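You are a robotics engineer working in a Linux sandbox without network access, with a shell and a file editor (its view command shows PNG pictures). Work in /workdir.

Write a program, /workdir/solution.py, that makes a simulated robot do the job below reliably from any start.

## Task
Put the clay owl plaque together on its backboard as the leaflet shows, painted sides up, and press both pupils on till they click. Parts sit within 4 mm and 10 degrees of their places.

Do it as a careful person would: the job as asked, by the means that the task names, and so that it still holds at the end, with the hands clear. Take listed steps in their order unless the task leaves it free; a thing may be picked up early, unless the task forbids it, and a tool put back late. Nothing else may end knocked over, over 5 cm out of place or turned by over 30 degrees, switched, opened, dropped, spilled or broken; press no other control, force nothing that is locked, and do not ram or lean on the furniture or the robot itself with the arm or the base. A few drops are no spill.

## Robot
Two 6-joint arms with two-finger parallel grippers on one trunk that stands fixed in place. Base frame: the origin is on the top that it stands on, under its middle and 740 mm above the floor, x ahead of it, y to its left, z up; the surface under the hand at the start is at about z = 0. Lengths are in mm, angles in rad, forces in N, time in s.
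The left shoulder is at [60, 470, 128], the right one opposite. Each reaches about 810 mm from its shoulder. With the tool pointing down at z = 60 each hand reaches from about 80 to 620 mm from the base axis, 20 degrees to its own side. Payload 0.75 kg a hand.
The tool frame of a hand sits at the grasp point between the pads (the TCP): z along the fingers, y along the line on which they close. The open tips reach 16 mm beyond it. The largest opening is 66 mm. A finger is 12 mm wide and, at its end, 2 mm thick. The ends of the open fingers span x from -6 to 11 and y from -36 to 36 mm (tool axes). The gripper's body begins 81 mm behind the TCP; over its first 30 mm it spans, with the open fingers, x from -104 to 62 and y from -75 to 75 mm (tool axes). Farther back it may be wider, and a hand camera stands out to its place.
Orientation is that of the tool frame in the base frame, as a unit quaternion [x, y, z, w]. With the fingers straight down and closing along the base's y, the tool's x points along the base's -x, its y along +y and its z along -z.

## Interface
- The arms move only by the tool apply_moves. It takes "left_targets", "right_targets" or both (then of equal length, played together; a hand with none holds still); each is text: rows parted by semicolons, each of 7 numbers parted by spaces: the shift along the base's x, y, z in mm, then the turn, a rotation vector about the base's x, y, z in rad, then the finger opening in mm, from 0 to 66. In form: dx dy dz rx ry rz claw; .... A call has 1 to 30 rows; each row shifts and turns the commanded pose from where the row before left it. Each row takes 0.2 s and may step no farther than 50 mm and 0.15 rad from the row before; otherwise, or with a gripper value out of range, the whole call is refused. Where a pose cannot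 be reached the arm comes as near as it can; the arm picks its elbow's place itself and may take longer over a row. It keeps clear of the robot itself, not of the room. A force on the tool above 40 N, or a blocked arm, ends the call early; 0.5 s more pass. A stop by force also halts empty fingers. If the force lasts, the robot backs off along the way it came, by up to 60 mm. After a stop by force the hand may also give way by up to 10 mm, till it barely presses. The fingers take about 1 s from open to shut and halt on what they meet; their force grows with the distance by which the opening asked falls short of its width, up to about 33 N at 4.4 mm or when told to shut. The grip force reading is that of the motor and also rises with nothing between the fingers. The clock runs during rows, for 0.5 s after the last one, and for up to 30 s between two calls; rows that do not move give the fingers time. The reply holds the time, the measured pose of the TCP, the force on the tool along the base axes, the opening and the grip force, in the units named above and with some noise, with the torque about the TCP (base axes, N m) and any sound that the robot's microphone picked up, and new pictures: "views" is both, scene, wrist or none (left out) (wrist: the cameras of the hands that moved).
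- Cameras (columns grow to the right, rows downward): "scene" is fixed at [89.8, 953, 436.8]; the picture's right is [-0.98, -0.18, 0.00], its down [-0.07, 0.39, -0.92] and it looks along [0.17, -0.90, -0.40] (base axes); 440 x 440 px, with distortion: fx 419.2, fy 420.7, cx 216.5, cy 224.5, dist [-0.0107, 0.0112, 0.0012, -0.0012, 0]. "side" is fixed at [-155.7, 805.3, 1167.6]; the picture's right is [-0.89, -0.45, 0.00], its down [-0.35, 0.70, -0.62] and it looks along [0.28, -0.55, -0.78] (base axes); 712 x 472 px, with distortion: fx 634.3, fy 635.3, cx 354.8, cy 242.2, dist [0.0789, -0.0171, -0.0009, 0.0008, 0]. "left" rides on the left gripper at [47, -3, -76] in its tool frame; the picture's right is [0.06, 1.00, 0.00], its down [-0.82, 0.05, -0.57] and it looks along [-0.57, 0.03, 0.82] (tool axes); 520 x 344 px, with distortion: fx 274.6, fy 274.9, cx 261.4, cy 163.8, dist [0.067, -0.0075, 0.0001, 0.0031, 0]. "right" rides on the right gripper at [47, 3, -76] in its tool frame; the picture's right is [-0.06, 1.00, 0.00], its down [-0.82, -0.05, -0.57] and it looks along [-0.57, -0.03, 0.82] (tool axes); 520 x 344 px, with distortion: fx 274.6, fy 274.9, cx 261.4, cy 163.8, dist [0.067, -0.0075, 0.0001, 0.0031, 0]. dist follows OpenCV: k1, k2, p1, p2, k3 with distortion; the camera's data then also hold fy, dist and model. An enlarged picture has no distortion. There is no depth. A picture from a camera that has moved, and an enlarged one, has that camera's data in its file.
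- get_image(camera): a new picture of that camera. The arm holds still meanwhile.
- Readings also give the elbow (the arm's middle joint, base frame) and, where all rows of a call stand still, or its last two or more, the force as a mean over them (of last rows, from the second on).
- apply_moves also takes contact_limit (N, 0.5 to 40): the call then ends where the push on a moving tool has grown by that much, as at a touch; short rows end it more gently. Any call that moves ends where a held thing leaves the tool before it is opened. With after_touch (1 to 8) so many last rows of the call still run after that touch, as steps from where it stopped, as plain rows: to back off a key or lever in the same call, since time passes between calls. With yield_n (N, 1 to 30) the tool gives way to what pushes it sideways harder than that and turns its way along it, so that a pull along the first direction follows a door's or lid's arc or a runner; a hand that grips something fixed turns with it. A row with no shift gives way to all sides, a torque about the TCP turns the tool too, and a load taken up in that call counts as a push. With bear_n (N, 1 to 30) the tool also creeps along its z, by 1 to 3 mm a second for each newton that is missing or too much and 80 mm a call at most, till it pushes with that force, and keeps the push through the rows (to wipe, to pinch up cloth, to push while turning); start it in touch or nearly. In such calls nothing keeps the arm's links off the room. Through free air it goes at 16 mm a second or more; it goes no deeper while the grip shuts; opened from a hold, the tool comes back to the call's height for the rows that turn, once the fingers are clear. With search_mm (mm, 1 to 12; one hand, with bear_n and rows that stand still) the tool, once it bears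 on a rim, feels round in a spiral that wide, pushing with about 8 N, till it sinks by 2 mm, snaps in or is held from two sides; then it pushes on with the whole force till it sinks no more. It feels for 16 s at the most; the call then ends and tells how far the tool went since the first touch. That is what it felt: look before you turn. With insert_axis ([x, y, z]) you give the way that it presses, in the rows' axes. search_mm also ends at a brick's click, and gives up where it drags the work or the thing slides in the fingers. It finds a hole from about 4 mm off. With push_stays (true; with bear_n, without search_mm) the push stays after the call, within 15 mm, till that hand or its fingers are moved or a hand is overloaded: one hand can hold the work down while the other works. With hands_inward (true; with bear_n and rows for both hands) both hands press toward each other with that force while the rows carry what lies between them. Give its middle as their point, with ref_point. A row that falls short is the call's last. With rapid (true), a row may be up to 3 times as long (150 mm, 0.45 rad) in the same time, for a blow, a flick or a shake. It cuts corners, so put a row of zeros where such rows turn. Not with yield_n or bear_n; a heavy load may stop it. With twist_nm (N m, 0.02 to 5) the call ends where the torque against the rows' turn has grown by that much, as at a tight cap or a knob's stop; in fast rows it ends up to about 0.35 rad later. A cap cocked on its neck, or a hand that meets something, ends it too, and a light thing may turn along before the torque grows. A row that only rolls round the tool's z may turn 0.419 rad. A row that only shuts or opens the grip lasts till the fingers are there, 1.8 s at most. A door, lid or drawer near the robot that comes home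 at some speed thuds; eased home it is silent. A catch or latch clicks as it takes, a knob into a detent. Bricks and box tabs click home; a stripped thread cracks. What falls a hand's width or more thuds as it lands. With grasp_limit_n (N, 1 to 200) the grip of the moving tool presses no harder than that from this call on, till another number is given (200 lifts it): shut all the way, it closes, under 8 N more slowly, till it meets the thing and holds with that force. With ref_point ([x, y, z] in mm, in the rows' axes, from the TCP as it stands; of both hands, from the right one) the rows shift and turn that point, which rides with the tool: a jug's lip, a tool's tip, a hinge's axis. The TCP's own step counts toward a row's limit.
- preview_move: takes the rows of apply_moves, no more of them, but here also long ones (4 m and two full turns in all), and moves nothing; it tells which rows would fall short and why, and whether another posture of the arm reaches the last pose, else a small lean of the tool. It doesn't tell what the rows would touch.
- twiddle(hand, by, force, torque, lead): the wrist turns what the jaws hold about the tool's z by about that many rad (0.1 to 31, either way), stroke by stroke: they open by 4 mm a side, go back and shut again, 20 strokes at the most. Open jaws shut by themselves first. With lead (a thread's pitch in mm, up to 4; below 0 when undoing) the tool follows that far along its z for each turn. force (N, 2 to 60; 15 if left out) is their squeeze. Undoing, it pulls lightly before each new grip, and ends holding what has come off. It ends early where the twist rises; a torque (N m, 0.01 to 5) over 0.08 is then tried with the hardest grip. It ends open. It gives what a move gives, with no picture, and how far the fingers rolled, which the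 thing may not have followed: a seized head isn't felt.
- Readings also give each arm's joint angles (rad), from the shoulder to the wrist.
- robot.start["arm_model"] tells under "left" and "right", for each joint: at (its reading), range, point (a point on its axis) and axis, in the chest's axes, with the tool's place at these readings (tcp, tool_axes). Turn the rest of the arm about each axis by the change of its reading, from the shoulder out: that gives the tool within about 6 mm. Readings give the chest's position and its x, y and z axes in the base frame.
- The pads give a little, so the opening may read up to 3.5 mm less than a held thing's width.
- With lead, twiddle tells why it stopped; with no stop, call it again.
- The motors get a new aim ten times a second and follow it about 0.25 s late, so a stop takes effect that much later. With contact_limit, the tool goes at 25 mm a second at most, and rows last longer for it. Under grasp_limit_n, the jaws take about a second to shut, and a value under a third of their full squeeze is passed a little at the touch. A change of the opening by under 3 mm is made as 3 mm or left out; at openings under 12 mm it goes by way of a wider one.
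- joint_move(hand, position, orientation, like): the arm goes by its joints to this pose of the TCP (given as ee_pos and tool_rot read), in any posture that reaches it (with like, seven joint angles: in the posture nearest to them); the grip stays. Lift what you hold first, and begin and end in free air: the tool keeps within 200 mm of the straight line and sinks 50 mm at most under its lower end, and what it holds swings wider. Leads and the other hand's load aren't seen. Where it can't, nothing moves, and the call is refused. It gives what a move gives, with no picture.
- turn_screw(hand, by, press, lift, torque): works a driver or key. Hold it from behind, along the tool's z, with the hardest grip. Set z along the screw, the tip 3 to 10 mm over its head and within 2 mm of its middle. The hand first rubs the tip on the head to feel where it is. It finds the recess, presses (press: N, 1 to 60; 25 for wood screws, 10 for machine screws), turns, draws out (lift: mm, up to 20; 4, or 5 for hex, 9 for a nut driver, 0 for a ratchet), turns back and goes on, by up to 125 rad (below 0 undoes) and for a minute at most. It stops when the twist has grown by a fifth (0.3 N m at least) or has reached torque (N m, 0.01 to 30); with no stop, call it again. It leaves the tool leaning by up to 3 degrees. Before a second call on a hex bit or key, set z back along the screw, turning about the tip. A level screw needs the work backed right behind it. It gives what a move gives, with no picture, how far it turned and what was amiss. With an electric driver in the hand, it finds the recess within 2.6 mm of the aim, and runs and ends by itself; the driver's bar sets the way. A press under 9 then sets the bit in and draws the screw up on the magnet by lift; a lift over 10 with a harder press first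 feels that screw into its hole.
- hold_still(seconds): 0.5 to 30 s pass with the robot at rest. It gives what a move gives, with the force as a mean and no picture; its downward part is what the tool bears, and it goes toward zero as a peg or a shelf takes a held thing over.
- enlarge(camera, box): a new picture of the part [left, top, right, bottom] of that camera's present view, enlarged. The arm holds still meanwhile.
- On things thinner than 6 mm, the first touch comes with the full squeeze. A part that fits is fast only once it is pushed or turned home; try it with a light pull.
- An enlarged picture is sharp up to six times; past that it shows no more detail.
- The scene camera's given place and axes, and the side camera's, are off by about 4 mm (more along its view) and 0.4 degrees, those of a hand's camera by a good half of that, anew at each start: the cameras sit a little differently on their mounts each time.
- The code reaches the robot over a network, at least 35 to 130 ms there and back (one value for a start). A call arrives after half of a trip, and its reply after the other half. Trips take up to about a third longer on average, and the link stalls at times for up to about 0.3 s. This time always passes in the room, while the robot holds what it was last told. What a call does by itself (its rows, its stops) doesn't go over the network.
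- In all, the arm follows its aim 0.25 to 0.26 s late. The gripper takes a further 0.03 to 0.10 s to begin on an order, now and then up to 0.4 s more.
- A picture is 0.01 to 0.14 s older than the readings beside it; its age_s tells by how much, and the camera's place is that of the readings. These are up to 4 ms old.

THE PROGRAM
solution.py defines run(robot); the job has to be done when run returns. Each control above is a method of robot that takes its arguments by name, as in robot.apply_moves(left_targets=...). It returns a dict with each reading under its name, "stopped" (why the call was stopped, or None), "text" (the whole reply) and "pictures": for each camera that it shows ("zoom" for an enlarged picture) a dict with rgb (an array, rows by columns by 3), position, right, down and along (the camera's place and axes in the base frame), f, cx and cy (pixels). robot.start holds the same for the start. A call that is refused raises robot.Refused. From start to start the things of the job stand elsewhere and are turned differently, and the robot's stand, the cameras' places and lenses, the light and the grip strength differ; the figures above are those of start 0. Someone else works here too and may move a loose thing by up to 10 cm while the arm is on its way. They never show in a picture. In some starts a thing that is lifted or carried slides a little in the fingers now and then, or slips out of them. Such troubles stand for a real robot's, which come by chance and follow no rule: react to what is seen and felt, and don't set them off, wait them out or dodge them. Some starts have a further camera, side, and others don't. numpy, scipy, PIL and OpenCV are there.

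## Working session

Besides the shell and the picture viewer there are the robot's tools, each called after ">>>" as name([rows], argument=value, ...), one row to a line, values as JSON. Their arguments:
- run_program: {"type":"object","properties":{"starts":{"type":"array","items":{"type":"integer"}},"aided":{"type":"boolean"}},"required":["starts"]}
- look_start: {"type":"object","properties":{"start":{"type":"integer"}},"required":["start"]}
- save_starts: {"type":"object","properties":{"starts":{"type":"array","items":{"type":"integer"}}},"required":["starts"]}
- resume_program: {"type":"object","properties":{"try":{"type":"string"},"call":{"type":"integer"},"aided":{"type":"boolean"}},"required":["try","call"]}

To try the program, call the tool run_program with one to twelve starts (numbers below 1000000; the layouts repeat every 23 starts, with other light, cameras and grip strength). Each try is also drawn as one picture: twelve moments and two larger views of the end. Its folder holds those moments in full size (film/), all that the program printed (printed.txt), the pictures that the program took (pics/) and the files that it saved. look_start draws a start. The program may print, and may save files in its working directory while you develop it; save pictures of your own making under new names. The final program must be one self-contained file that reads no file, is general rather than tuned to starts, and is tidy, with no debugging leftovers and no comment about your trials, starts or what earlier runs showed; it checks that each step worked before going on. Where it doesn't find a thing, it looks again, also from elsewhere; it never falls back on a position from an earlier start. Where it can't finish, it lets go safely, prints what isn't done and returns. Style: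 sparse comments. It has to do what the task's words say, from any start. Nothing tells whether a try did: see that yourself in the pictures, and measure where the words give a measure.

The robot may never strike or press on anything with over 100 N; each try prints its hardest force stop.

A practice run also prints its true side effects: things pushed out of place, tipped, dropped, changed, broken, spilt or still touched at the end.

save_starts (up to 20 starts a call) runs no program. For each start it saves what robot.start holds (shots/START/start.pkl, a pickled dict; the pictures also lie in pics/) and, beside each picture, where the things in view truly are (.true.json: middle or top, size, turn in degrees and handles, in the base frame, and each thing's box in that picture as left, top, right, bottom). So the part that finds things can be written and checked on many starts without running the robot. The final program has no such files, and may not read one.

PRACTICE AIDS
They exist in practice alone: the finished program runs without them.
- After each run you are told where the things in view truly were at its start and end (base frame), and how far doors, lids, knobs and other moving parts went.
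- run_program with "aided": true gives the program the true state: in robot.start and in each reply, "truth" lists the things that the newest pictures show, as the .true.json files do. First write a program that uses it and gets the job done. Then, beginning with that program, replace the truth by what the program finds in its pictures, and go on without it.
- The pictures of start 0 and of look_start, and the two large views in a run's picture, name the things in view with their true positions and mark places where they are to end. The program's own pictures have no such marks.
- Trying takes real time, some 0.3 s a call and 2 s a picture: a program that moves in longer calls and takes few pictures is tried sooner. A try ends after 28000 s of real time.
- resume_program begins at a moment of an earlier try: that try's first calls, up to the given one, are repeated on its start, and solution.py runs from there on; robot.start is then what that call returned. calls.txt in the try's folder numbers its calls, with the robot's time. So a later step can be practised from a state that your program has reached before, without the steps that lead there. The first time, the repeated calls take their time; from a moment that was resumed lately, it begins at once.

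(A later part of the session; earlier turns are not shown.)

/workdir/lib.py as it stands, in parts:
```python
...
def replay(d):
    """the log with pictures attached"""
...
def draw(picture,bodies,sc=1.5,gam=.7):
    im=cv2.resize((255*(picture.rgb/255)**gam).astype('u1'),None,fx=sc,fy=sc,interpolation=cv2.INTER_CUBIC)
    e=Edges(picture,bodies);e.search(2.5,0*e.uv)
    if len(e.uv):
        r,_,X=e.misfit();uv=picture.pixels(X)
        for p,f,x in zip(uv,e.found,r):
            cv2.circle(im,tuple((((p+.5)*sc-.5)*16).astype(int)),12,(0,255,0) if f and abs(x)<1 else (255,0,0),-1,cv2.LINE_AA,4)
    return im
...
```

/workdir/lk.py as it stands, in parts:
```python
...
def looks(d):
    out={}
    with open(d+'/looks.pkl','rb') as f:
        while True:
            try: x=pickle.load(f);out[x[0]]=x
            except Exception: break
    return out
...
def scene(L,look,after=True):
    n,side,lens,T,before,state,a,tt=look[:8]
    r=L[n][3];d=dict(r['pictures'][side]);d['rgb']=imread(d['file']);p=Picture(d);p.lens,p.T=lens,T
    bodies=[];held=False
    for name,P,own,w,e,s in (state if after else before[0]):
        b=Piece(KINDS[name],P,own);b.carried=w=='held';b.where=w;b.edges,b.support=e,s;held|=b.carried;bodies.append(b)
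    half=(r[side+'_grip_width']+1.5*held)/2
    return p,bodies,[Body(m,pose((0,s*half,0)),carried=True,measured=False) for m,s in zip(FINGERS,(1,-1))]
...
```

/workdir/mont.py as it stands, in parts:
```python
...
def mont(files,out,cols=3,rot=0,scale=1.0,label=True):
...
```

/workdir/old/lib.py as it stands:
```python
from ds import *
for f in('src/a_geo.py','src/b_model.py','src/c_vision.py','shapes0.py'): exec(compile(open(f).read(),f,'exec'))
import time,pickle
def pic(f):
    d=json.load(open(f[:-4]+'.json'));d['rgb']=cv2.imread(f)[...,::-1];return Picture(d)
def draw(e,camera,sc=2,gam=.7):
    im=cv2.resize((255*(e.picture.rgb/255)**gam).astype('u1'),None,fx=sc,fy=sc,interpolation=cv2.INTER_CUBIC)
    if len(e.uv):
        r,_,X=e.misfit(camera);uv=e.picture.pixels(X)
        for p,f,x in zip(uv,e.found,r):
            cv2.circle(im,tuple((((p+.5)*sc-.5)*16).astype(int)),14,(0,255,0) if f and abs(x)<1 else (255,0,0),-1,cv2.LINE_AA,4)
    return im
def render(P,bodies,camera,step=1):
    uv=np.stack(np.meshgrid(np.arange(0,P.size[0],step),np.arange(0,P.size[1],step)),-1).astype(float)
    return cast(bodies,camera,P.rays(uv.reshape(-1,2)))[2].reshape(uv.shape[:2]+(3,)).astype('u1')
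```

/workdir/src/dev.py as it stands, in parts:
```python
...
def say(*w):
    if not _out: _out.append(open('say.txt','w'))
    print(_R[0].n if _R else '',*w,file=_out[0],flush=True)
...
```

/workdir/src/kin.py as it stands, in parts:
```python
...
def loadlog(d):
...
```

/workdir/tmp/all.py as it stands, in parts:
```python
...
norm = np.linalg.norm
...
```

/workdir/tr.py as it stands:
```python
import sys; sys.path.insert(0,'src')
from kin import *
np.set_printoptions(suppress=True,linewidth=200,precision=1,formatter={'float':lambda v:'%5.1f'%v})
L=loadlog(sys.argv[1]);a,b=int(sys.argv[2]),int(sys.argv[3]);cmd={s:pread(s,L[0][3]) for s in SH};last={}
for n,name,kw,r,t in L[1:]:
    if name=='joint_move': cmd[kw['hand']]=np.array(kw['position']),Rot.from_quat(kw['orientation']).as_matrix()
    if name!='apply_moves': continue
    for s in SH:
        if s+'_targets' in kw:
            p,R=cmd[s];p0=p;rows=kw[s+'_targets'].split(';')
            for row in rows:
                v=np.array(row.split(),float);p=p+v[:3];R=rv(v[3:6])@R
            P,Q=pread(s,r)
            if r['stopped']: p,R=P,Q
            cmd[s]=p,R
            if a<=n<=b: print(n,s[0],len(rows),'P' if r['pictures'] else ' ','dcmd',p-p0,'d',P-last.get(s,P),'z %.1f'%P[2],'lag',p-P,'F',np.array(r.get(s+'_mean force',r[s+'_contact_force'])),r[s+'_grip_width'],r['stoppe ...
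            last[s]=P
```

>>> run_program(starts=[0,2,4,5])

```text
start 0: the program ran to its end; ended at 1885 s after 1225 calls; force stops 16, the hardest at 42 N; side effects: none; picture: runs/020_start0/film.png
truly, at the start (base frame, mm): plaque backboard middle [372.0, 52.0, 26.0], turned -90.0 degrees; long breast piece middle [262.0, 199.0, 5.0], turned -94.0 degrees; medium breast piece middle [458.0, 232.0, 5.0], turned -99.0 degrees; short breast piece middle [455.0, -121.0, 5.0], turned 162.0 degrees; long left wing middle [220.0, 446.0, 5.0], turned -95.0 degrees; medium left wing middle [224.0, 303.0, 5.0], turned -42.0 degrees; short left wing middle [55.0, 83.0, 5.0], turned -17.0 degrees; long right wing middle [283.0, -122.0, 5.0], turned -80.0 degrees; medium right wing middle [269.0, -306.0, 5.0], turned -125.0 degrees; short right wing middle [176.0, -344.0, 5.0], turned 36.0 degrees; owl head middle [486.0, 348.0, 5.0], turned -7.0 degrees; owl face middle [519.0, -248.0, 10.0], turned 86.0 degrees; owl beak middle [134.0, -59.0, 7.0], turned -81.0 degrees; eye ring middle [233.0, -229.0, 5.0], turned 101.0 degrees; eye ring middle [136.0, 18.0, 5.0], turned -76.0 degrees; clay branch middle [362.0, 364.0, 10.0], turned -89.0 degrees
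truly, at the end (base frame, mm): plaque backboard middle [373.0, 51.0, 26.0], turned -90.0 degrees; long breast piece middle [354.0, 49.0, 19.0], turned -88.0 degrees; medium breast piece middle [373.0, 50.0, 29.0], turned -90.0 degrees; short breast piece middle [392.0, 50.0, 39.0], turned -89.0 degrees; long left wing middle [363.0, 105.0, 19.0], turned -94.0 degrees; medium left wing middle [378.0, 104.0, 29.0], turned -94.0 degrees; short left wing middle [392.0, 103.0, 39.0], turned -90.0 degrees; long right wing middle [364.0, -3.0, 19.0], turned -87.0 degrees; medium right wing middle [378.0, -2.0, 29.0], turned -90.0 degrees; short right wing middle [393.0, -1.0, 39.0], turned -92.0 degrees; owl head middle [458.0, 51.0, 19.0], turned -90.0 degrees; owl face middle [449.0, 51.0, 34.0], turned -90.0 degrees; owl beak middle [434.0, 51.0, 41.0], turned -90.0 degrees; eye ring middle [452.0, 75.0, 39.0], turned -9.0 degrees; eye ring middle [452.0, 27.0, 39.0], turned -122.0 degrees; clay branch middle [279.0, 51.0, 24.0], turned -90.0 degrees
Stopped at pupil: stopped in row 3 (left hand): the force on the tool passed its limit at 40 N (the readings are from after the stop); the commanded pose is now the measured one
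Not done: pupil, pupil

start 2: the program ran to its end; ended at 1445 s after 906 calls; force stops 0; side effects: none; picture: runs/020_start2/film.png
truly, at the start (base frame, mm): plaque backboard middle [340.0, -53.0, 26.0], turned -89.0 degrees; long breast piece middle [229.0, 133.0, 5.0], turned -89.0 degrees; medium breast piece middle [473.0, 126.0, 5.0], turned 85.0 degrees; short breast piece middle [402.0, -513.0, 5.0], turned -85.0 degrees; long left wing middle [330.0, 435.0, 5.0], turned 120.0 degrees; medium left wing middle [161.0, 252.0, 5.0], turned 122.0 degrees; short left wing middle [359.0, 103.0, 5.0], turned 117.0 degrees; long right wing middle [306.0, -189.0, 5.0], turned -90.0 degrees; medium right wing middle [98.0, -243.0, 5.0], turned 125.0 degrees; short right wing middle [298.0, -384.0, 5.0], turned 149.0 degrees; owl head middle [508.0, 355.0, 5.0], turned -101.0 degrees; owl face middle [465.0, -426.0, 10.0], turned -9.0 degrees; owl beak middle [105.0, -36.0, 7.0], turned -39.0 degrees; eye ring middle [168.0, -337.0, 5.0], turned 74.0 degrees; eye ring middle [430.0, -210.0, 5.0], turned 79.0 degrees; clay branch middle [377.0, 246.0, 10.0], turned -91.0 degrees
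truly, at the end (base frame, mm): plaque backboard middle [339.0, -53.0, 26.0], turned -89.0 degrees; long breast piece middle [319.0, -55.0, 19.0], turned -87.0 degrees; medium breast piece middle [338.0, -52.0, 29.0], turned -90.0 degrees; short breast piece middle [357.0, -53.0, 39.0], turned -89.0 degrees; long left wing middle [329.0, 1.0, 19.0], turned -93.0 degrees; medium left wing middle [344.0, 0.0, 29.0], turned -90.0 degrees; short left wing middle [357.0, 0.0, 39.0], turned -89.0 degrees; long right wing middle [330.0, -107.0, 19.0], turned -86.0 degrees; medium right wing middle [344.0, -105.0, 29.0], turned -89.0 degrees; short right wing middle [358.0, -105.0, 39.0], turned -89.0 degrees; owl head middle [424.0, -52.0, 19.0], turned -89.0 degrees; owl face middle [415.0, -52.0, 34.0], turned -89.0 degrees; owl beak middle [400.0, -52.0, 41.0], turned -89.0 degrees; eye ring middle [418.0, -28.0, 39.0], turned -28.0 degrees; eye ring middle [418.0, -76.0, 39.0], turned 152.0 degrees; clay branch middle [245.0, -54.0, 24.0], turned -90.0 degrees
Stopped at pupil: it hasn't clicked
Not done: pupil, pupil

start 4: the program ran to its end; ended at 1540 s after 855 calls; force stops 0; side effects: none; picture: runs/020_start4/film.png
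truly, at the start (base frame, mm): plaque backboard middle [340.0, 41.0, 26.0], turned 90.0 degrees; long breast piece middle [219.0, 213.0, 5.0], turned -111.0 degrees; medium breast piece middle [417.0, 195.0, 5.0], turned -79.0 degrees; short breast piece middle [301.0, -146.0, 5.0], turned 78.0 degrees; long left wing middle [222.0, 465.0, 5.0], turned -79.0 degrees; medium left wing middle [258.0, 347.0, 5.0], turned -88.0 degrees; short left wing middle [75.0, 320.0, 5.0], turned -167.0 degrees; long right wing middle [76.0, -208.0, 5.0], turned 78.0 degrees; medium right wing middle [159.0, -111.0, 5.0], turned 78.0 degrees; short right wing middle [124.0, -288.0, 5.0], turned -131.0 degrees; owl head middle [529.0, 348.0, 5.0], turned -47.0 degrees; owl face middle [370.0, -234.0, 10.0], turned -173.0 degrees; owl beak middle [318.0, -347.0, 7.0], turned -67.0 degrees; eye ring middle [210.0, -299.0, 5.0], turned -75.0 degrees; eye ring middle [236.0, -161.0, 5.0], turned -99.0 degrees; clay branch middle [379.0, 368.0, 10.0], turned -83.0 degrees
truly, at the end (base frame, mm): plaque backboard middle [339.0, 42.0, 26.0], turned 90.0 degrees; long breast piece middle [359.0, 43.0, 19.0], turned 90.0 degrees; medium breast piece middle [340.0, 42.0, 29.0], turned 90.0 degrees; short breast piece middle [320.0, 42.0, 39.0], turned 89.0 degrees; long left wing middle [349.0, -12.0, 19.0], turned 86.0 degrees; medium left wing middle [334.0, -11.0, 29.0], turned 87.0 degrees; short left wing middle [320.0, -10.0, 39.0], turned 89.0 degrees; long right wing middle [349.0, 96.0, 19.0], turned 93.0 degrees; medium right wing middle [334.0, 94.0, 29.0], turned 90.0 degrees; short right wing middle [321.0, 94.0, 39.0], turned 90.0 degrees; owl head middle [254.0,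 43.0, 19.0], turned 90.0 degrees; owl face middle [264.0, 42.0, 34.0], turned 90.0 degrees; owl beak middle [279.0, 42.0, 41.0], turned 90.0 degrees; eye ring middle [260.0, 19.0, 39.0], turned 20.0 degrees; eye ring middle [260.0, 66.0, 39.0], turned 168.0 degrees; clay branch middle [433.0, 41.0, 24.0], turned 90.0 degrees
The owl is put together and both pupils have clicked.

start 5: the program ran to its end; ended at 1169 s after 733 calls; force stops 0; side effects: none; picture: runs/020_start5/film.png
truly, at the start (base frame, mm): plaque backboard middle [330.0, -49.0, 26.0], turned -88.0 degrees; long breast piece middle [278.0, 97.0, 5.0], turned -90.0 degrees; medium breast piece middle [421.0, 105.0, 5.0], turned -89.0 degrees; short breast piece middle [466.0, -205.0, 5.0], turned 59.0 degrees; long left wing middle [261.0, 355.0, 5.0], turned -57.0 degrees; medium left wing middle [305.0, 216.0, 5.0], turned -16.0 degrees; short left wing middle [99.0, 0.0, 5.0], turned -54.0 degrees; long right wing middle [266.0, -216.0, 5.0], turned -88.0 degrees; medium right wing middle [326.0, -395.0, 5.0], turned 124.0 degrees; short right wing middle [222.0, -368.0, 5.0], turned -67.0 degrees; owl head middle [513.0, 310.0, 5.0], turned -33.0 degrees; owl face middle [634.0, -401.0, 10.0], turned 126.0 degrees; owl beak middle [366.0, -202.0, 7.0], turned -165.0 degrees; eye ring middle [419.0, -400.0, 5.0], turned 122.0 degrees; eye ring middle [315.0, -479.0, 5.0], turned -21.0 degrees; clay branch middle [395.0, 245.0, 10.0], turned -90.0 degrees
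truly, at the end (base frame, mm): plaque backboard middle [330.0, -49.0, 26.0], turned -88.0 degrees; long breast piece middle [310.0, -51.0, 19.0], turned -86.0 degrees; medium breast piece middle [329.0, -49.0, 29.0], turned -88.0 degrees; short breast piece middle [349.0, -48.0, 39.0], turned -89.0 degrees; long left wing middle [318.0, 5.0, 19.0], turned -92.0 degrees; medium left wing middle [334.0, 4.0, 29.0], turned -92.0 degrees; short left wing middle [348.0, 3.0, 39.0], turned -86.0 degrees; long right wing middle [322.0, -103.0, 19.0], turned -85.0 degrees; medium right wing middle [337.0, -102.0, 29.0], turned -85.0 degrees; short right wing middle [351.0, -101.0, 39.0], turned -88.0 degrees; owl head middle [415.0, -46.0, 19.0], turned -88.0 degrees; owl face middle [406.0, -47.0, 34.0], turned -88.0 degrees; owl beak middle [391.0, -47.0, 41.0], turned -88.0 degrees; eye ring middle [409.0, -70.0, 39.0], turned -164.0 degrees; eye ring middle [408.0, -22.0, 39.0], turned 25.0 degrees; clay branch middle [237.0, -52.0, 24.0], turned -88.0 degrees
The owl is put together and both pupils have clicked.
```

```bash
cd /workdir; for s in 0 2 4 5; do echo "#### $s"; grep -E "SETBACK|seated|dropped|lost|drag|relay" runs/020_start$s/say.txt | cut -c1-110 | awk '{$1=$1};1' | head -60; done
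```

```text
#### 0
73 seated [-0.1 0.1 0.9 -0.9 -0. 0.2] 200 0.98
108 seated [ 0. 0. 0.7 0.3 -0.2 3.6] 176 0.99
140 seated [-0.1 -0.2 0.6 -0. -0. 0.2] 169 1.0
170 seated [-0.2 1. 0.7 -0.3 -1.3 -0.1] 229 0.84
203 seated [ 0.1 -0.1 0.1 0.3 0.1 0.1] 181 0.93
233 seated [-0.4 0.3 0.2 -0.3 0.1 -1. ] 127 0.99
264 seated [-0.3 -0.4 0.6 0.1 -0. 0.5] 131 0.89
294 seated [-0.4 -0.3 0.8 -0.2 -0. 0.1] 105 0.99
297 lost sight of face 0
324 seated [ 0. -0.1 0.2 0.1 1.2 -0. ] 89 0.78
357 seated [0.1 0.1 0.1 0.3 0.2 0.7] 68 0.68
360 face 10.2 right tilt 0 open 66.0 relay
422 seated [-0.2 -0.7 0.3 -0.1 0.1 0.1] 244 0.95
453 seated [-0.5 0.4 0.4 -0.1 -0.1 -0.1] 194 0.93
453 short right wing 15.9 right tilt -30 open 60.0 relay
496 lost sight of short breast piece 0
508 seated [ 0.1 0.3 0.6 0. -0.1 0.2] 153 0.94
525 SETBACK stopped in row 19 (right hand): the held thing left the tool; the commanded pose is now the meas
526 dropped short breast piece [ 340. -192. 54.]
561 seated [-0.3 -0.4 0.9 -0.1 -0.1 0.1] 151 1.0
589 seated [-1.3 0.2 -0.4 0.6 0.3 -0.1] 49 0.73
619 seated [-0.3 -0.1 -0.4 -0.7 -0.5 0.3] 107 0.92
648 seated [-0.2 0.1 0.4 -0.9 0.1 0.1] 87 1.0
682 seated [ 0.2 -0.6 0.5 0.4 1.2 0.2] 55 0.84
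713 SETBACK stopped in row 3 (left hand): the force on the tool passed its limit at 40 N (the readings are f
749 SETBACK stopped in row 3 (left hand): the force on the tool passed its limit at 40 N (the readings are f
785 SETBACK stopped in row 3 (left hand): the force on the tool passed its limit at 40 N (the readings are f
820 SETBACK stopped in row 3 (left hand): the force on the tool passed its limit at 40 N (the readings are f
855 SETBACK stopped in row 2 (left hand): the force on the tool passed its limit at 41 N (the readings are f
889 SETBACK stopped in row 2 (left hand): the force on the tool passed its limit at 41 N (the readings are f
927 SETBACK stopped in row 3 (left hand): the force on the tool passed its limit at 42 N (the readings are f
958 SETBACK stopped in row 3 (left hand): the force on the tool passed its limit at 40 N (the readings are f
994 SETBACK stopped in row 2 (left hand): the force on the tool passed its limit at 40 N (the readings are f
1021 SETBACK stopped in row 3 (left hand): the force on the tool passed its limit at 40 N (the readings are
1056 SETBACK stopped in row 3 (left hand): the force on the tool passed its limit at 40 N (the readings are
1089 SETBACK stopped in row 3 (left hand): the force on the tool passed its limit at 40 N (the readings are
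1119 SETBACK stopped in row 3 (left hand): the force on the tool passed its limit at 40 N (the readings are
1149 SETBACK stopped in row 3 (left hand): the force on the tool passed its limit at 40 N (the readings are
1181 SETBACK stopped in row 3 (left hand): the force on the tool passed its limit at 40 N (the readings are
1223 SETBACK stopped in row 3 (left hand): the force on the tool passed its limit at 40 N (the readings are
#### 2
69 seated [-0.5 0.4 0.9 -0.5 -0.4 -0.1] 182 0.98
104 seated [ 0. -0.5 0.7 0. 0.3 0.5] 152 0.99
136 seated [ 0.1 0.2 0.1 -0. 0.2 0.3] 217 0.98
169 seated [-0.3 0.4 0.6 -0.2 -0.6 -0.1] 206 0.83
203 seated [-0.2 0.7 -0.1 0.3 0.1 0.2] 173 0.97
232 seated [-0.1 0.5 0.4 -0.5 -0.1 0.1] 161 0.99
262 seated [-0.2 -0.6 0.5 -0.2 0.3 0.4] 100 0.95
262 medium breast piece 11.6 left tilt 0 open 66.0 relay
318 seated [ 0.2 0.4 0.7 0.1 -0.4 -0.3] 112 0.99
348 seated [ 0.3 -0.2 -0.2 -0.2 -0. -0.2] 118 0.77
379 seated [-0.2 -0.3 -0.2 0.5 0.1 0.2] 118 0.78
420 seated [-0.5 -0.2 0.1 -0. -0.2 -0.3] 158 0.97
448 seated [-0.4 0.3 0.2 -0.7 -0.5 0.2] 110 0.95
481 seated [-0.4 -0.1 0.4 0.6 -0.2 -0. ] 139 0.74
508 seated [-0.1 0.1 0.7 -0.2 -0.2 0.2] 218 0.92
538 seated [-1.3 -0.4 -0.7 -0.3 -0. 0.1] 40 0.92
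571 seated [-0.2 -0.5 0.1 -2.4 0.5 -0. ] 106 0.85
606 seated [ 0.1 0.4 0.3 -0.6 -0.3 0.2] 76 0.92
637 SETBACK it won't go on its pegs
655 seated [0. 0. 0. 0. 0. 0.] 41 0.0
669 SETBACK it hasn't clicked
687 SETBACK it hasn't clicked
703 SETBACK it hasn't clicked
721 SETBACK it hasn't clicked
741 SETBACK it hasn't clicked
763 SETBACK it hasn't clicked
778 SETBACK it hasn't clicked
793 SETBACK it hasn't clicked
811 SETBACK it hasn't clicked
827 SETBACK it hasn't clicked
842 SETBACK it hasn't clicked
856 SETBACK it hasn't clicked
871 SETBACK it hasn't clicked
886 SETBACK it hasn't clicked
905 SETBACK it hasn't clicked
#### 4
66 seated [-0.5 0.5 0.4 -0.2 -0.1 0.1] 153 0.99
66 long right wing 8.7 right tilt 0 open 60.0 relay
123 seated [ 0.5 -0.2 0.5 -0. -0. 0.1] 158 0.99
128 lost sight of long breast piece 221
128 SETBACK it has moved
166 seated [ 0. 0.5 0.6 -0.1 0. 0.2] 137 0.94
168 lost sight of branch 245
168 SETBACK it isn't where it was
194 SETBACK the backboard isn't where it was
207 SETBACK the backboard isn't where it was
253 seated [ 0. 0.4 1. -0.1 -0.6 0.2] 266 0.7
288 seated [-0.3 0. -0.5 0. -0. -0.1] 147 0.98
318 seated [-0. 0.4 0.7 -0. -0.4 -0.7] 113 0.96
351 seated [ 0.1 -0.4 0.3 0.2 -0.4 -0.2] 82 0.76
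385 seated [ 0.3 -0.2 1. -0.2 0.1 0.1] 128 0.98
415 seated [-0.2 0.5 -0.3 0.3 -0.4 0.1] 79 0.82
415 foot 14.8 right tilt -10 open 45.0 relay
460 SETBACK the backboard isn't where it was
473 SETBACK the backboard isn't where it was
521 seated [ 0. -0.7 0. -0.7 0.1 0.1] 124 0.6
558 seated [-0.2 -0.1 -0.4 -0.4 0.2 -0.4] 153 0.95
585 seated [ 0.2 0.3 0.7 0.2 0.1 -0.3] 123 0.98
585 short right wing 9.5 right tilt 20 open 60.0 relay
638 seated [ 0.6 -0.3 0.1 -0.2 -0.4 -0.1] 101 0.73
666 seated [-0.4 -0.3 0.6 0.1 -0.2 -0.3] 199 0.99
694 seated [ 1. -0.2 -0.9 -1. 1.6 -0.3] 43 1.0
725 seated [-0.6 0.5 0.4 0.1 0.5 -0.1] 64 1.0
757 seated [-0.4 -0.4 0.2 0.6 0. -0.3] 101 0.78
788 seated [-0.3 0.4 1.6 -0.3 0.1 -0.2] 63 0.95
831 seated [-0.3 0.1 2.3 -0.2 0.1 0.1] 57 0.88
#### 5
46 SETBACK the hand won't settle over it
81 seated [-0.2 0.4 0.1 -0.1 0.3 -0.7] 124 0.99
120 seated [ 0.6 -0.1 0.8 0.2 -0.1 -0.2] 161 0.99
151 seated [-0.2 -0.3 0.6 -0.2 0.1 0.4] 240 0.98
153 lost sight of head 0
182 seated [ 0. 0.1 0.1 -0.3 -0.3 0. ] 214 0.85
220 seated [-0.1 -0.1 0. 0.3 -0. -0. ] 163 0.88
252 seated [-0.6 0.4 0.4 0.1 0.1 -0.5] 163 0.97
286 seated [-0.1 -0.4 0.7 0.2 -0. 0.4] 108 0.96
312 seated [-0.5 0.2 1.3 -0.2 -0.7 -0.2] 113 0.97
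317 lost sight of foot 92
317 SETBACK it has moved
322 SETBACK it lies otherwise than planned for
353 seated [ 0.3 -1. 0.2 0.7 -0.6 1. ] 65 0.72
390 seated [-0.2 0.2 -0. -0.5 0.4 0.3] 99 0.62
424 seated [-0.5 0.1 -0.1 0.2 0.1 0.3] 228 0.97
458 seated [ 0.3 -0.5 0.4 -0.2 -0. -0. ] 139 0.71
485 seated [ 0.4 -0.2 0.4 -0.2 0.2 0.3] 156 0.74
514 seated [-0.4 -0.4 0.6 0.1 0.2 -0.2] 193 0.97
554 seated [-1.7 -0.3 -0.1 -0.2 -0.6 0.2] 85 0.56
592 seated [-0.7 0.1 0.5 -0.1 -0.4 0. ] 103 0.8
625 seated [-0.5 0.4 0.1 0.5 -0.8 0.2] 115 0.95
656 seated [-0.2 -0.4 2.2 -0.2 0.2 -0.2] 47 0.83
711 seated [ 0. -0.4 2.3 -0.3 0. 0.1] 52 1.0
```

```bash
cd /workdir && for s in 4 5; do echo "#### $s"; grep -E "dome|== seat 1[78]" runs/020_start$s/say.txt | cut -c1-110| awk '{$1=$1};1'; done; for s in 0 2; do echo "#### $s"; sed -n '/== seat 17/,$p' runs/020_start$s/say.txt | grep -vE "look" | cut -c1-110| awk '{$1=$1};1' | head -55; done
```

```text
#### 4
757 == seat 17 pupil t 1374.1
798 dome [ 0.4 -0.5 0.2] [1.83, -3.15, 15.16] 6.8
799 dome [ 0.3 -0.1 -1. ] [3.05, -7.39, 18.23] 6.8
800 == seat 18 pupil t 1448.3
844 dome [ 1. 0.3 -0.5] [8.58, 22.75, 7.13] 7.7
845 dome [ 1.1 0.1 -0.4] [4.88, 12.52, 5.66] 7.7
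846 dome [ 1.2 -0.1 -0.4] [2.96, 7.36, 4.94] 7.6
847 dome [ 1. -0.8 -0.3] [1.37, 4.21, 6.14] 7.5
848 dome [ 1.1 -0.7 -0.4] [2.62, 7.35, 9.42] 7.6
849 dome [ 1.1 -0.8 -0.3] [-2.44, -4.93, 7.1] 7.6
850 dome [ 1. -0.7 -0.7] [4.87, 14.11, 14.86] 7.7
851 dome [ 0.9 -0.8 -0.8] [3.51, 9.94, 15.28] 7.7
852 dome [ 0.8 -0.9 -0.9] [2.58, 5.6, 16.16] 7.7
853 dome [ 0.7 -0.4 -1.5] [0.67, 2.49, 14.89] 7.6
#### 5
625 == seat 17 pupil t 1012.4
668 dome [ 0.9 0.7 -0. ] [14.98, 16.52, 4.28] 7.4
669 dome [ 0.6 0.6 -0. ] [6.36, 7.96, 1.88] 7.3
670 dome [ 0.4 0.3 -0.1] [8.9, 10.84, 4.77] 7.3
671 dome [ 0.2 -0. -0.1] [6.15, 7.18, 4.89] 7.3
672 dome [ 0.4 -0. -0.3] [12.59, 14.06, 10.75] 7.3
673 dome [ 0.1 -0.3 -0.6] [10.72, 13.03, 10.85] 7.3
674 dome [-0. -0.4 -0.6] [4.29, 4.84, 10.1] 7.3
675 dome [-0.2 -0.4 -0.5] [0.21, -0.23, 7.58] 7.5
676 dome [-0. -0.3 -1.2] [11.12, 13.25, 14.02] 7.9
677 == seat 18 pupil t 1086.1
722 dome [1. 0.6 0.4] [11.76, 16.64, 6.86] 6.8
723 dome [0.9 0.6 0.4] [7.52, 10.1, 5.6] 6.8
724 dome [0.9 0.3 0.3] [5.73, 6.76, 5.34] 6.9
725 dome [-0.7 -0.9 0.2] [1.78, 1.9, 5.18] 7.2
726 dome [-0.7 -0.7 -0.3] [6.82, 9.99, 10.24] 6.9
727 dome [-0.4 -0.2 -0.4] [9.88, 13.13, 13.4] 6.9
728 dome [-0.7 -0.2 -0.5] [3.84, 5.07, 10.12] 6.9
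729 dome [-0.9 -0.6 -0.5] [1.8, 2.78, 11.37] 7.0
730 dome [-1.2 -1. -0.6] [-4.17, -6.14, 10.39] 7.2
731 dome [-1. -1. -1.5] [8.3, 11.6, 17.96] 7.2
#### 0
648 == seat 17 pupil t 1118.6
648 pupil 1.5 left tilt 20 open 37.0
656 approach 3 1.3 -0.3
660 gripped 15.9 of 17 miss [1.4 1. 1.1]
662 hold [-0. 0.1 0.1 0.1 0.3 0. ] 44 1.0
664 hold [-0. 0. 0.1 -0.4 0.4 0.1] 41 1.0
666 hold [-0.1 -0. 0.2 0.3 -0.3 -0.2] 41 0.95
669 approach 3 0.8 -0.8
677 sunk False drop 0.0 [ 1. -1.2 1.5 -1. -0.8 0.1] 14.48
678 hold [ 0.1 -0. 0.1 0.2 0.9 0.2] 39 1.0
682 seated [ 0.2 -0.6 0.5 0.4 1.2 0.2] 55 0.84
691 approach 4 0.2 0.6
692 dome [ 0.4 -0.4 3.3] [18.77, -21.93, 1.84] 6.6
693 dome [0.3 0.5 0.8] [20.78, -23.68, 2.99] 6.6
694 dome [0.2 0.5 0.9] [6.57, -8.41, -1.27] 6.6
695 dome [-0.1 1. 0.9] [6.3, -7.39, -0.2] 6.6
696 dome [-0.2 1.2 0.6] [17.34, -20.23, 6.52] 6.6
697 dome [-0.3 1.2 0.7] [8.55, -9.86, 3.0] 6.6
698 dome [-1.1 1.9 0.4] [-3.45, 4.39, 0.41] 6.6
699 dome [-1.2 2.1 0.2] [5.51, -6.61, 5.64] 6.6
700 dome [-1.2 2. 0.1] [13.31, -15.36, 12.35] 6.6
701 dome [-1.2 2.1 0.2] [2.5, -3.5, 7.13] 6.6
702 dome [-1.2 2.1 0.2] [3.54, -3.33, 8.95] 6.6
703 dome [-1.3 2.1 0.1] [8.25, -9.64, 13.76] 6.6
704 dome [-1.3 2.1 0.1] [0.35, -0.87, 10.71] 6.6
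705 dome [-1.4 2.2 0.1] [4.59, -5.24, 13.58] 6.6
706 dome [-1.5 2.3 0. ] [13.5, -15.91, 19.5] 6.6
707 dome [-1.6 2.3 0. ] [4.95, -5.72, 16.89] 6.6
708 dome [-1.5 2.3 0.1] [-0.79, 0.68, 16.06] 6.6
709 dome [-1.6 2.4 0.1] [0.47, -1.48, 17.27] 6.6
710 dome [-1.6 2.4 0.1] [-7.76, 8.84, 15.34] 6.9
711 dome [-1.6 2.5 0.3] [0.98, -1.11, 21.31] 6.6
712 dome [-1.6 2.5 0.3] [-5.63, 6.1, 19.24] 6.9
713 SETBACK stopped in row 3 (left hand): the force on the tool passed its limit at 40 N (the readings are f
728 approach 6 0.3 0.1
731 dome [ 0.1 -0.4 0.8] [16.7, -18.88, 6.0] 7.2
732 dome [ 0.1 -0.4 0.8] [5.65, -6.04, 1.43] 7.2
733 dome [-0.8 0.6 1. ] [-4.51, 4.43, -0.62] 7.2
734 dome [-0.6 0.4 0.7] [12.18, -13.72, 8.71] 7.2
735 dome [-0.5 0.4 0.7] [1.7, -1.23, 4.37] 7.2
736 dome [-0.5 0.5 0.6] [8.89, -9.27, 9.79] 7.2
737 dome [-0.5 0.5 0.6] [-0.64, 1.41, 6.65] 7.2
738 dome [-0.5 0.6 0.5] [13.67, -14.83, 14.54] 7.2
739 dome [-0.7 0.8 0.5] [7.83, -8.71, 12.24] 7.5
740 dome [-0.7 0.8 0.5] [-4.06, 5.49, 8.65] 7.5
741 dome [-0.7 0.9 0.5] [13.65, -15.1, 19.13] 7.5
742 dome [-0.7 1. 0.4] [5.01, -5.19, 15.35] 7.5
743 dome [-0.7 1.1 0.4] [3.44, -3.11, 16.98] 7.5
744 dome [-0.7 1.2 0.4] [3.03, -3.19, 18.11] 7.5
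745 dome [-0.8 1.3 0.4] [-1.79, 2.75, 17.37] 7.5
746 dome [-0.9 1.4 0.3] [13.81, -15.34, 26.16] 7.5
747 dome [-0.9 1.5 0.3] [-3.99, 4.72, 19.99] 7.5
748 dome [-0.9 1.7 0.1] [-7.55, 9.11, 19.34] 7.8
749 SETBACK stopped in row 3 (left hand): the force on the tool passed its limit at 40 N (the readings are f
764 approach 6 0.6 0.1
#### 2
606 == seat 17 pupil t 1005.2
606 pupil 0.0 right tilt 0 open 37.0
612 approach 2 1.3 0.9
615 gripped 16.0 of 17 miss [ 1.1 0.3 -0.1]
617 hold [ 0.1 -0.1 0.1 -0.3 0.2 -0. ] 43 1.0
620 hold [ 0. 0. -0.1 1.2 0.1 -0.1] 36 0.97
622 hold [-4.4 -0.2 8.5 -5.4 25.8 -0.7] 40 0.9
623 approach 1 16.6 -1.9
626 hold [ 0.1 -0.2 -0.5 0.3 -0.8 -0.4] 32 0.91
628 approach 2 16.9 -4.2
631 hold [-0.1 -0.1 0.3 0.3 -0.5 -0.3] 36 0.97
632 approach 1 19.4 -9.8
635 hold [-0.2 -0. 0.3 0.1 -0.7 -0. ] 36 0.94
636 approach 1 20.3 -10.1
637 SETBACK it won't go on its pegs
642 hold [-0.3 -0. 0.7 0.6 1.7 -0.5] 34 1.0
644 hold [ 0.1 -0.1 -0.2 0. -0.2 -0.5] 38 1.0
648 approach 4 0.8 -0.1
650 sunk True drop 0.0 [ 0.6 -0.1 0.8 0.3 -0.2 0. ] 5.78
651 hold [ 0. -0. -0. -0.5 1.2 0.2] 41 0.95
655 seated [0. 0. 0. 0. 0. 0.] 41 0.0
663 approach 3 0.1 0.5
667 dome [ 0.8 0.3 -2.8] [13.71, 15.81, 2.0] 7.8
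668 dome [ 0.6 0.3 -5.1] [13.11, 15.13, 2.2] 7.8
669 SETBACK it hasn't clicked
681 approach 4 0.5 1.0
685 dome [ 0.2 0.1 -3.3] [14.93, 16.69, 1.36] 7.4
686 dome [-0.3 -0.6 -5.5] [14.69, 15.95, 1.47] 7.4
687 SETBACK it hasn't clicked
701 approach 6 0.2 -0.7
702 dome [-1.5 -2. -5.7] [-4.83, -5.8, 1.83] 7.0
703 SETBACK it hasn't clicked
719 approach 8 1.0 -6.9
719 dome [-0.6 -0.8 -3.9] [-1.62, -1.05, 2.54] 6.2
720 dome [-1.1 -1.4 -5.5] [3.04, 4.05, 5.83] 6.2
721 SETBACK it hasn't clicked
735 approach 6 0.4 0.8
740 dome [-0.3 -0.1 -5.7] [13.74, 15.37, 1.85] 7.0
741 SETBACK it hasn't clicked
754 approach 5 0.2 1.2
760 dome [ 0.1 0.4 -3. ] [10.81, 12.28, 1.61] 7.8
761 dome [ 0.2 -0.1 -4.3] [9.57, 10.28, 1.78] 7.8
762 dome [-1. -1.3 -7.4] [2.2, 3.47, -0.87] 7.8
763 SETBACK it hasn't clicked
773 approach 2 0.4 1.2
776 dome [-0.2 -0.1 -3.8] [0.2, 0.22, 4.78] 7.0
777 dome [-0.6 -1.2 -7.7] [-5.09, -6.85, 1.76] 7.0
778 SETBACK it hasn't clicked
789 approach 3 0.7 -0.8
791 dome [-0.5 0.5 -2.6] [3.5, 3.03, 5.61] 6.2
792 dome [-0.9 0.3 -6. ] [-3.6, -5.41, 2.07] 6.2
793 SETBACK it hasn't clicked
805 approach 4 0.1 0.1
808 dome [ 0. -0.1 -3.2] [13.46, 15.05, 1.71] 7.8
809 dome [-0.9 -0.1 -4.1] [3.77, 4.07, -1.05] 7.8
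```

```bash
cd /workdir && cat > hd.py <<'E'
import sys;sys.path.insert(0,'src')
from kin import *
for d in sys.argv[1:]:
    print(d,[(n,r['heard']) for n,name,kw,r,t in loadlog(d) if r.get('heard')])
E
python3 hd.py runs/020_start*; python3 tr.py runs/020_start0 668 682 | cut -c1-150; python3 lk.py runs/020_start2 pupil 2.5 617 620 622 626 644 651 && cp tmp/a.png tmp/b.png;  python3 lk.py runs/020_start0 pupil 3 678 682 684 687
```

```text
runs/020_start0 [(678, 'snap')]
runs/020_start2 []
runs/020_start4 [(799, 'snap'), (853, 'snap')]
runs/020_start5 [(676, 'snap'), (731, 'snap')]
668 l 3   dcmd [ -0.6   0.7  -3.1] d [ -0.8   1.2  -3.9] z 69.8 lag [  1.1   1.1   8.9] F [  5.5  -6.2   5.1] 15.9 
669 l 3   dcmd [  0.1  -0.1  -3.2] d [ -0.2   0.5  -2.6] z 67.2 lag [  1.4   0.5   8.2] F [  5.2  -6.0   5.4] 15.9 
670 l 3   dcmd [ -0.1  -0.5  -4.0] d [  0.7  -0.9  -1.4] z 65.8 lag [  0.6   0.9   5.6] F [  3.8  -3.9   5.9] 15.9 
671 l 3   dcmd [  0.4   0.4  -4.0] d [  0.1   0.0  -4.2] z 61.6 lag [  0.9   1.3   5.8] F [  3.5  -4.5   6.0] 15.9 
672 l 3   dcmd [ -0.4  -0.2  -1.9] d [  0.1  -0.7  -0.5] z 61.1 lag [  0.4   1.8   4.5] F [  3.6  -3.5   8.1] 15.9 
673 l 3   dcmd [ -0.1   0.4  -1.5] d [ -0.2   0.1   0.1] z 61.2 lag [  0.5   2.1   2.9] F [ -2.0   2.0   6.6] 15.9 
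674 l 3   dcmd [ -0.2   0.1  -1.5] d [  0.0   0.0   0.0] z 61.2 lag [  0.3   2.2   1.4] F [  1.4  -1.2   8.4] 15.9 
675 l 3   dcmd [ -0.2   0.2  -1.5] d [  0.3  -0.4  -0.1] z 61.1 lag [ -0.2   2.8  -0.0] F [  7.6  -8.5  11.4] 15.9 
676 l 3   dcmd [ -0.2   0.6  -1.5] d [ -0.1   0.1  -0.2] z 60.9 lag [ -0.3   3.3  -1.3] F [ 10.2 -11.4  13.9] 15.9 
677 l 3   dcmd [ -0.3   0.4  -1.5] d [  0.0   0.0   0.0] z 60.9 lag [ -0.6   3.7  -2.8] F [  9.6 -10.4  14.5] 15.9 
678 l 1 P dcmd [  0.0   0.0   0.0] d [ -0.3   0.4  -0.9] z 60.0 lag [ -0.3   3.3  -1.9] F [  8.5  -9.3  13.9] 15.9 
679 l 2   dcmd [  0.0   0.0   0.0] d [  0.1  -0.3   0.0] z 60.0 lag [ -0.4   3.6  -1.9] F [  5.2  -5.0   1.7] 21.6 
680 l 7   dcmd [  2.1  -3.1  65.6] d [ -2.0   1.6  28.4] z 88.4 lag [  3.8  -1.1  35.3] F [ -1.8   1.6  -8.4] 21.6 
681 l 2   dcmd [  0.0   0.0   0.0] d [  0.9   0.3   1.7] z 90.1 lag [  2.9  -1.4  33.6] F [ -0.1   0.4  -6.6] 66.0 
682 l 1 P dcmd [  0.0   0.0   0.0] d [ -0.1  -0.2   0.7] z 90.8 lag [  3.0  -1.2  32.9] F [  0.3  -0.2  -6.2] 66.0 
```

View /workdir/tmp/b.png

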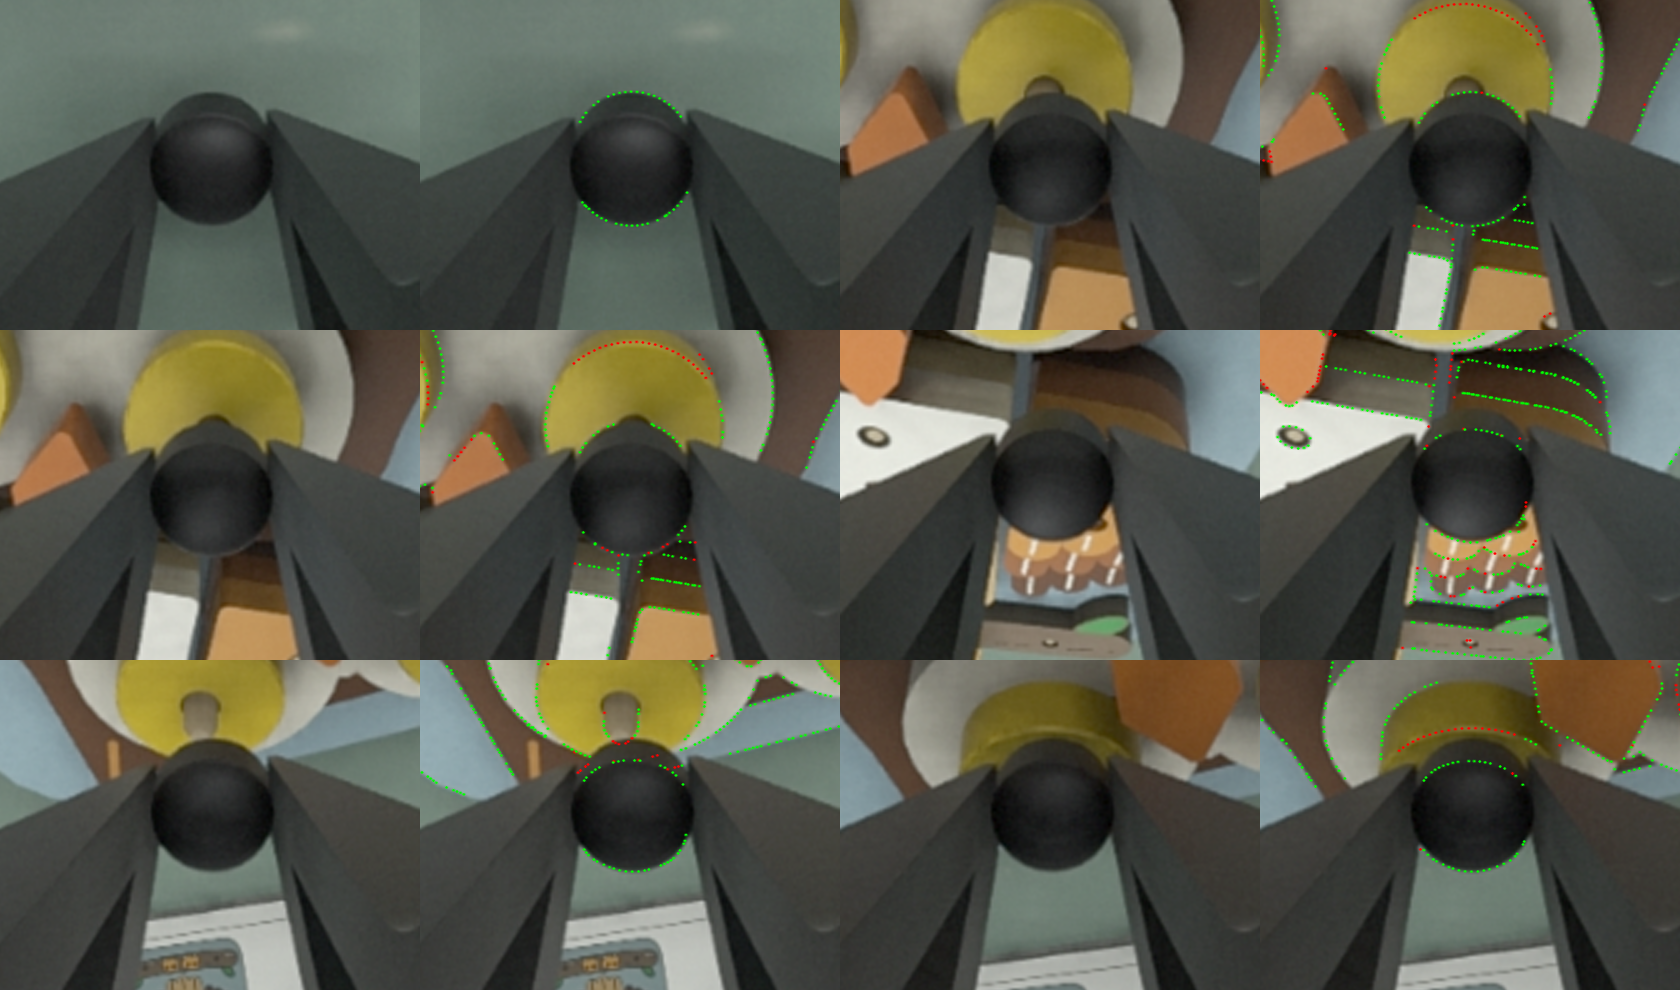

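```bash
cd /workdir && cat > hs.py <<'E'
import sys,re,numpy as np
for d in sys.argv[1:]:
    seat=''
    for l in open(d+'/say.txt'):
        if '== seat' in l: seat=' '.join(l.split()[4:-2])
        m=re.match(r'(\d+)\s+hold \[(.*)\] (\d+) ([\d.]+)',l)
        if m:
            v=np.array(m[2].split(),float)
            if np.linalg.norm(v[:3])>1.3 or np.linalg.norm(v[3:])>4 or float(m[4])<0.82: print(d[5:],seat,m[1],v,m[3],m[4])
E
python3 hs.py runs/020_start*; awk '($1>=123 && $1<=135)||($1>=166 && $1<=225)||($1>=445 && $1<=495)' runs/020_start4/say.txt | grep -v "look . \[\]" | cut -c1-150| awk '{$1=$1};1'
```

```text
020_start0 long left wing 54 [ -0.6   0.3  -9.5  -0.7 -25.5  -0.8] 172 0.93
020_start0 branch 155 [-0.3 -0.1  5.2  0.3  0.   0.1] 252 0.92
020_start0 short right wing 496 [-5.7  0.1 -0.3 -0.5 -0.   1.1] 135 0.94
020_start2 eye ring 602 [-1.3 -0.2  0.9  0.2 -8.3  0.1] 73 0.81
020_start2 pupil 622 [-4.4 -0.2  8.5 -5.4 25.8 -0.7] 40 0.9
020_start4 eye ring 741 [-0.2 -0.  -0.   0.5 -4.   0.2] 102 0.93
123 seated [ 0.5 -0.2 0.5 -0. -0. 0.1] 158 0.99
123 == seat 2 long breast piece t 254.6
123 long breast piece 3.4 left tilt 0 open 66.0
128 lost sight of long breast piece 221
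128 look l [('backboard', 60, 0.68)]
128 SETBACK it has moved
133 found long breast piece [227. 267.] 1.0 1.32
133 long breast piece 3.3 left tilt 0 open 66.0
166 seated [ 0. 0.5 0.6 -0.1 0. 0.2] 137 0.94
166 == seat 3 branch t 328.7
166 branch 1.2 left tilt -10 open 46.0
168 lost sight of branch 245
168 SETBACK it isn't where it was
173 found branch [370. 372.] 0.92 1.27
173 branch 1.2 left tilt -10 open 46.0
181 approach 4 0.2 -0.6
186 gripped 25.1 of 26.1 miss [-0.7 0.3 1.4]
188 hold [-0.6 0. 0.2 0.5 -0. 0.1] 258 0.93
191 look l [('long left', 74, 0.8), ('long brea', 119, 0.65)]
191 hold [-0.2 -0. 0. 0.2 0.1 0.1] 261 0.92
194 look l [('long left', 74, 0.0), ('long brea', 119, 0.53)]
194 hold [ 0. -0.1 -0.1 0.2 0. 0. ] 266 0.94
194 SETBACK the backboard isn't where it was
199 board [343. 46.] 0.98 [-0.9 -0.4 0.1 4.7 -2.7 0.6 -0.5 -3.1 1. ]
201 board [343. 46.] 0.92 [-0.8 -0.4 0.2 4.7 -2.8 0.6 -0.4 -2.6 1. ]
204 look l [('long left', 111, 0.75), ('long brea', 117, 0.62)]
204 hold [-0.2 0. 0.1 0.1 -0.1 0. ] 254 0.92
207 look l [('long left', 111, 0.0), ('long brea', 121, 0.59)]
207 hold [ 0.1 -0. -0.2 -0.1 0.1 -0. ] 262 0.95
207 SETBACK the backboard isn't where it was
212 board [343. 46.] 0.99 [-0.8 -0.4 0.3 4.7 -2.8 0.7 -0.2 -3.1 1.3]
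214 board [343. 46.] 0.94 [-0.7 -0.5 0.3 4.7 -2.9 0.7 -0.3 -2.7 1.3]
217 hold [-0. 0.1 0.2 -0.5 -0.2 -0.1] 250 0.93
221 approach 4 0.6 0.9
225 branch 1.6 left tilt -20 open 46.0
448 approach 3 0.5 1.3
453 gripped 23.5 of 25.2 miss [-0.3 -0.2 0.6]
455 hold [ 0. 0.1 -0.5 0. -0.3 -0.4] 99 0.99
457 look l [('long righ', 26, 0.42), ('branch', 130, 0.72), ('medium ri', 32, 0.78), ('medium br', 127, 0.73), ('foot', 105, 0.67)]
457 hold [ 0.1 -0. 0.2 0.1 1.1 0.1] 103 0.99
460 look l [('backboard', 256, 0.76), ('long righ', 47, 0.49), ('branch', 130, 0.0), ('medium ri', 28, 0.71), ('medium br', 101, 0.62), ('foot', 92,
460 hold [ 0.1 0. -0.1 -0.2 0.3 -0.3] 103 0.99
460 SETBACK the backboard isn't where it was
465 board [343. 47.] 0.99 [-0.7 -0.7 0.3 4.6 -2.8 0.6 0.4 -3.4 -1. ]
467 board [343. 47.] 0.95 [-0.6 -0.7 0.3 4.6 -2.7 0.7 0.5 -2.7 -1.2]
470 look l [('head', 19, 0.74), ('medium br', 117, 0.74), ('foot', 93, 0.6)]
470 hold [-0.2 -0. 0.2 0.1 0. 0.2] 109 0.99
473 look l [('backboard', 270, 0.75), ('long righ', 22, 0.0), ('long brea', 36, 0.69), ('branch', 95, 0.0), ('medium ri', 38, 0.68), ('medium br', 1
473 hold [ 0.1 -0. -0.2 0. -0. 0. ] 103 1.0
473 SETBACK the backboard isn't where it was
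478 board [343. 47.] 0.99 [-0.7 -0.7 0.3 4.6 -2.8 0.7 0.9 -2.9 -0.9]
480 board [343. 47.] 0.95 [-0.7 -0.7 0.3 4.7 -2.7 0.7 0.5 -2.3 -1.1]
483 hold [-0.4 0. 0.2 -0.1 -1.5 -0. ] 99 0.99
487 approach 4 0.6 0.7
491 foot 0.6 left tilt 10 open 45.0
493 look l [('head', 89, 0.55)]
```

```bash
cd /workdir && cat > fl.py <<'E'
# fl.py RUN scale calls... : whole pictures with the fitted edges
from lk import *
d=sys.argv[1];L=replay(d);K=looks(d);ims=[]
for n in sys.argv[3:]:
    p,bs,f=scene(L,K[int(n)]);ims.append(draw(p,bs+f,float(sys.argv[2])))
mont(ims,'tmp/a.png',2 if float(sys.argv[2])>1.1 else 3)
E
python3 fl.py runs/020_start4 1.6 191 194 457 460
```

```text
(no output)
```

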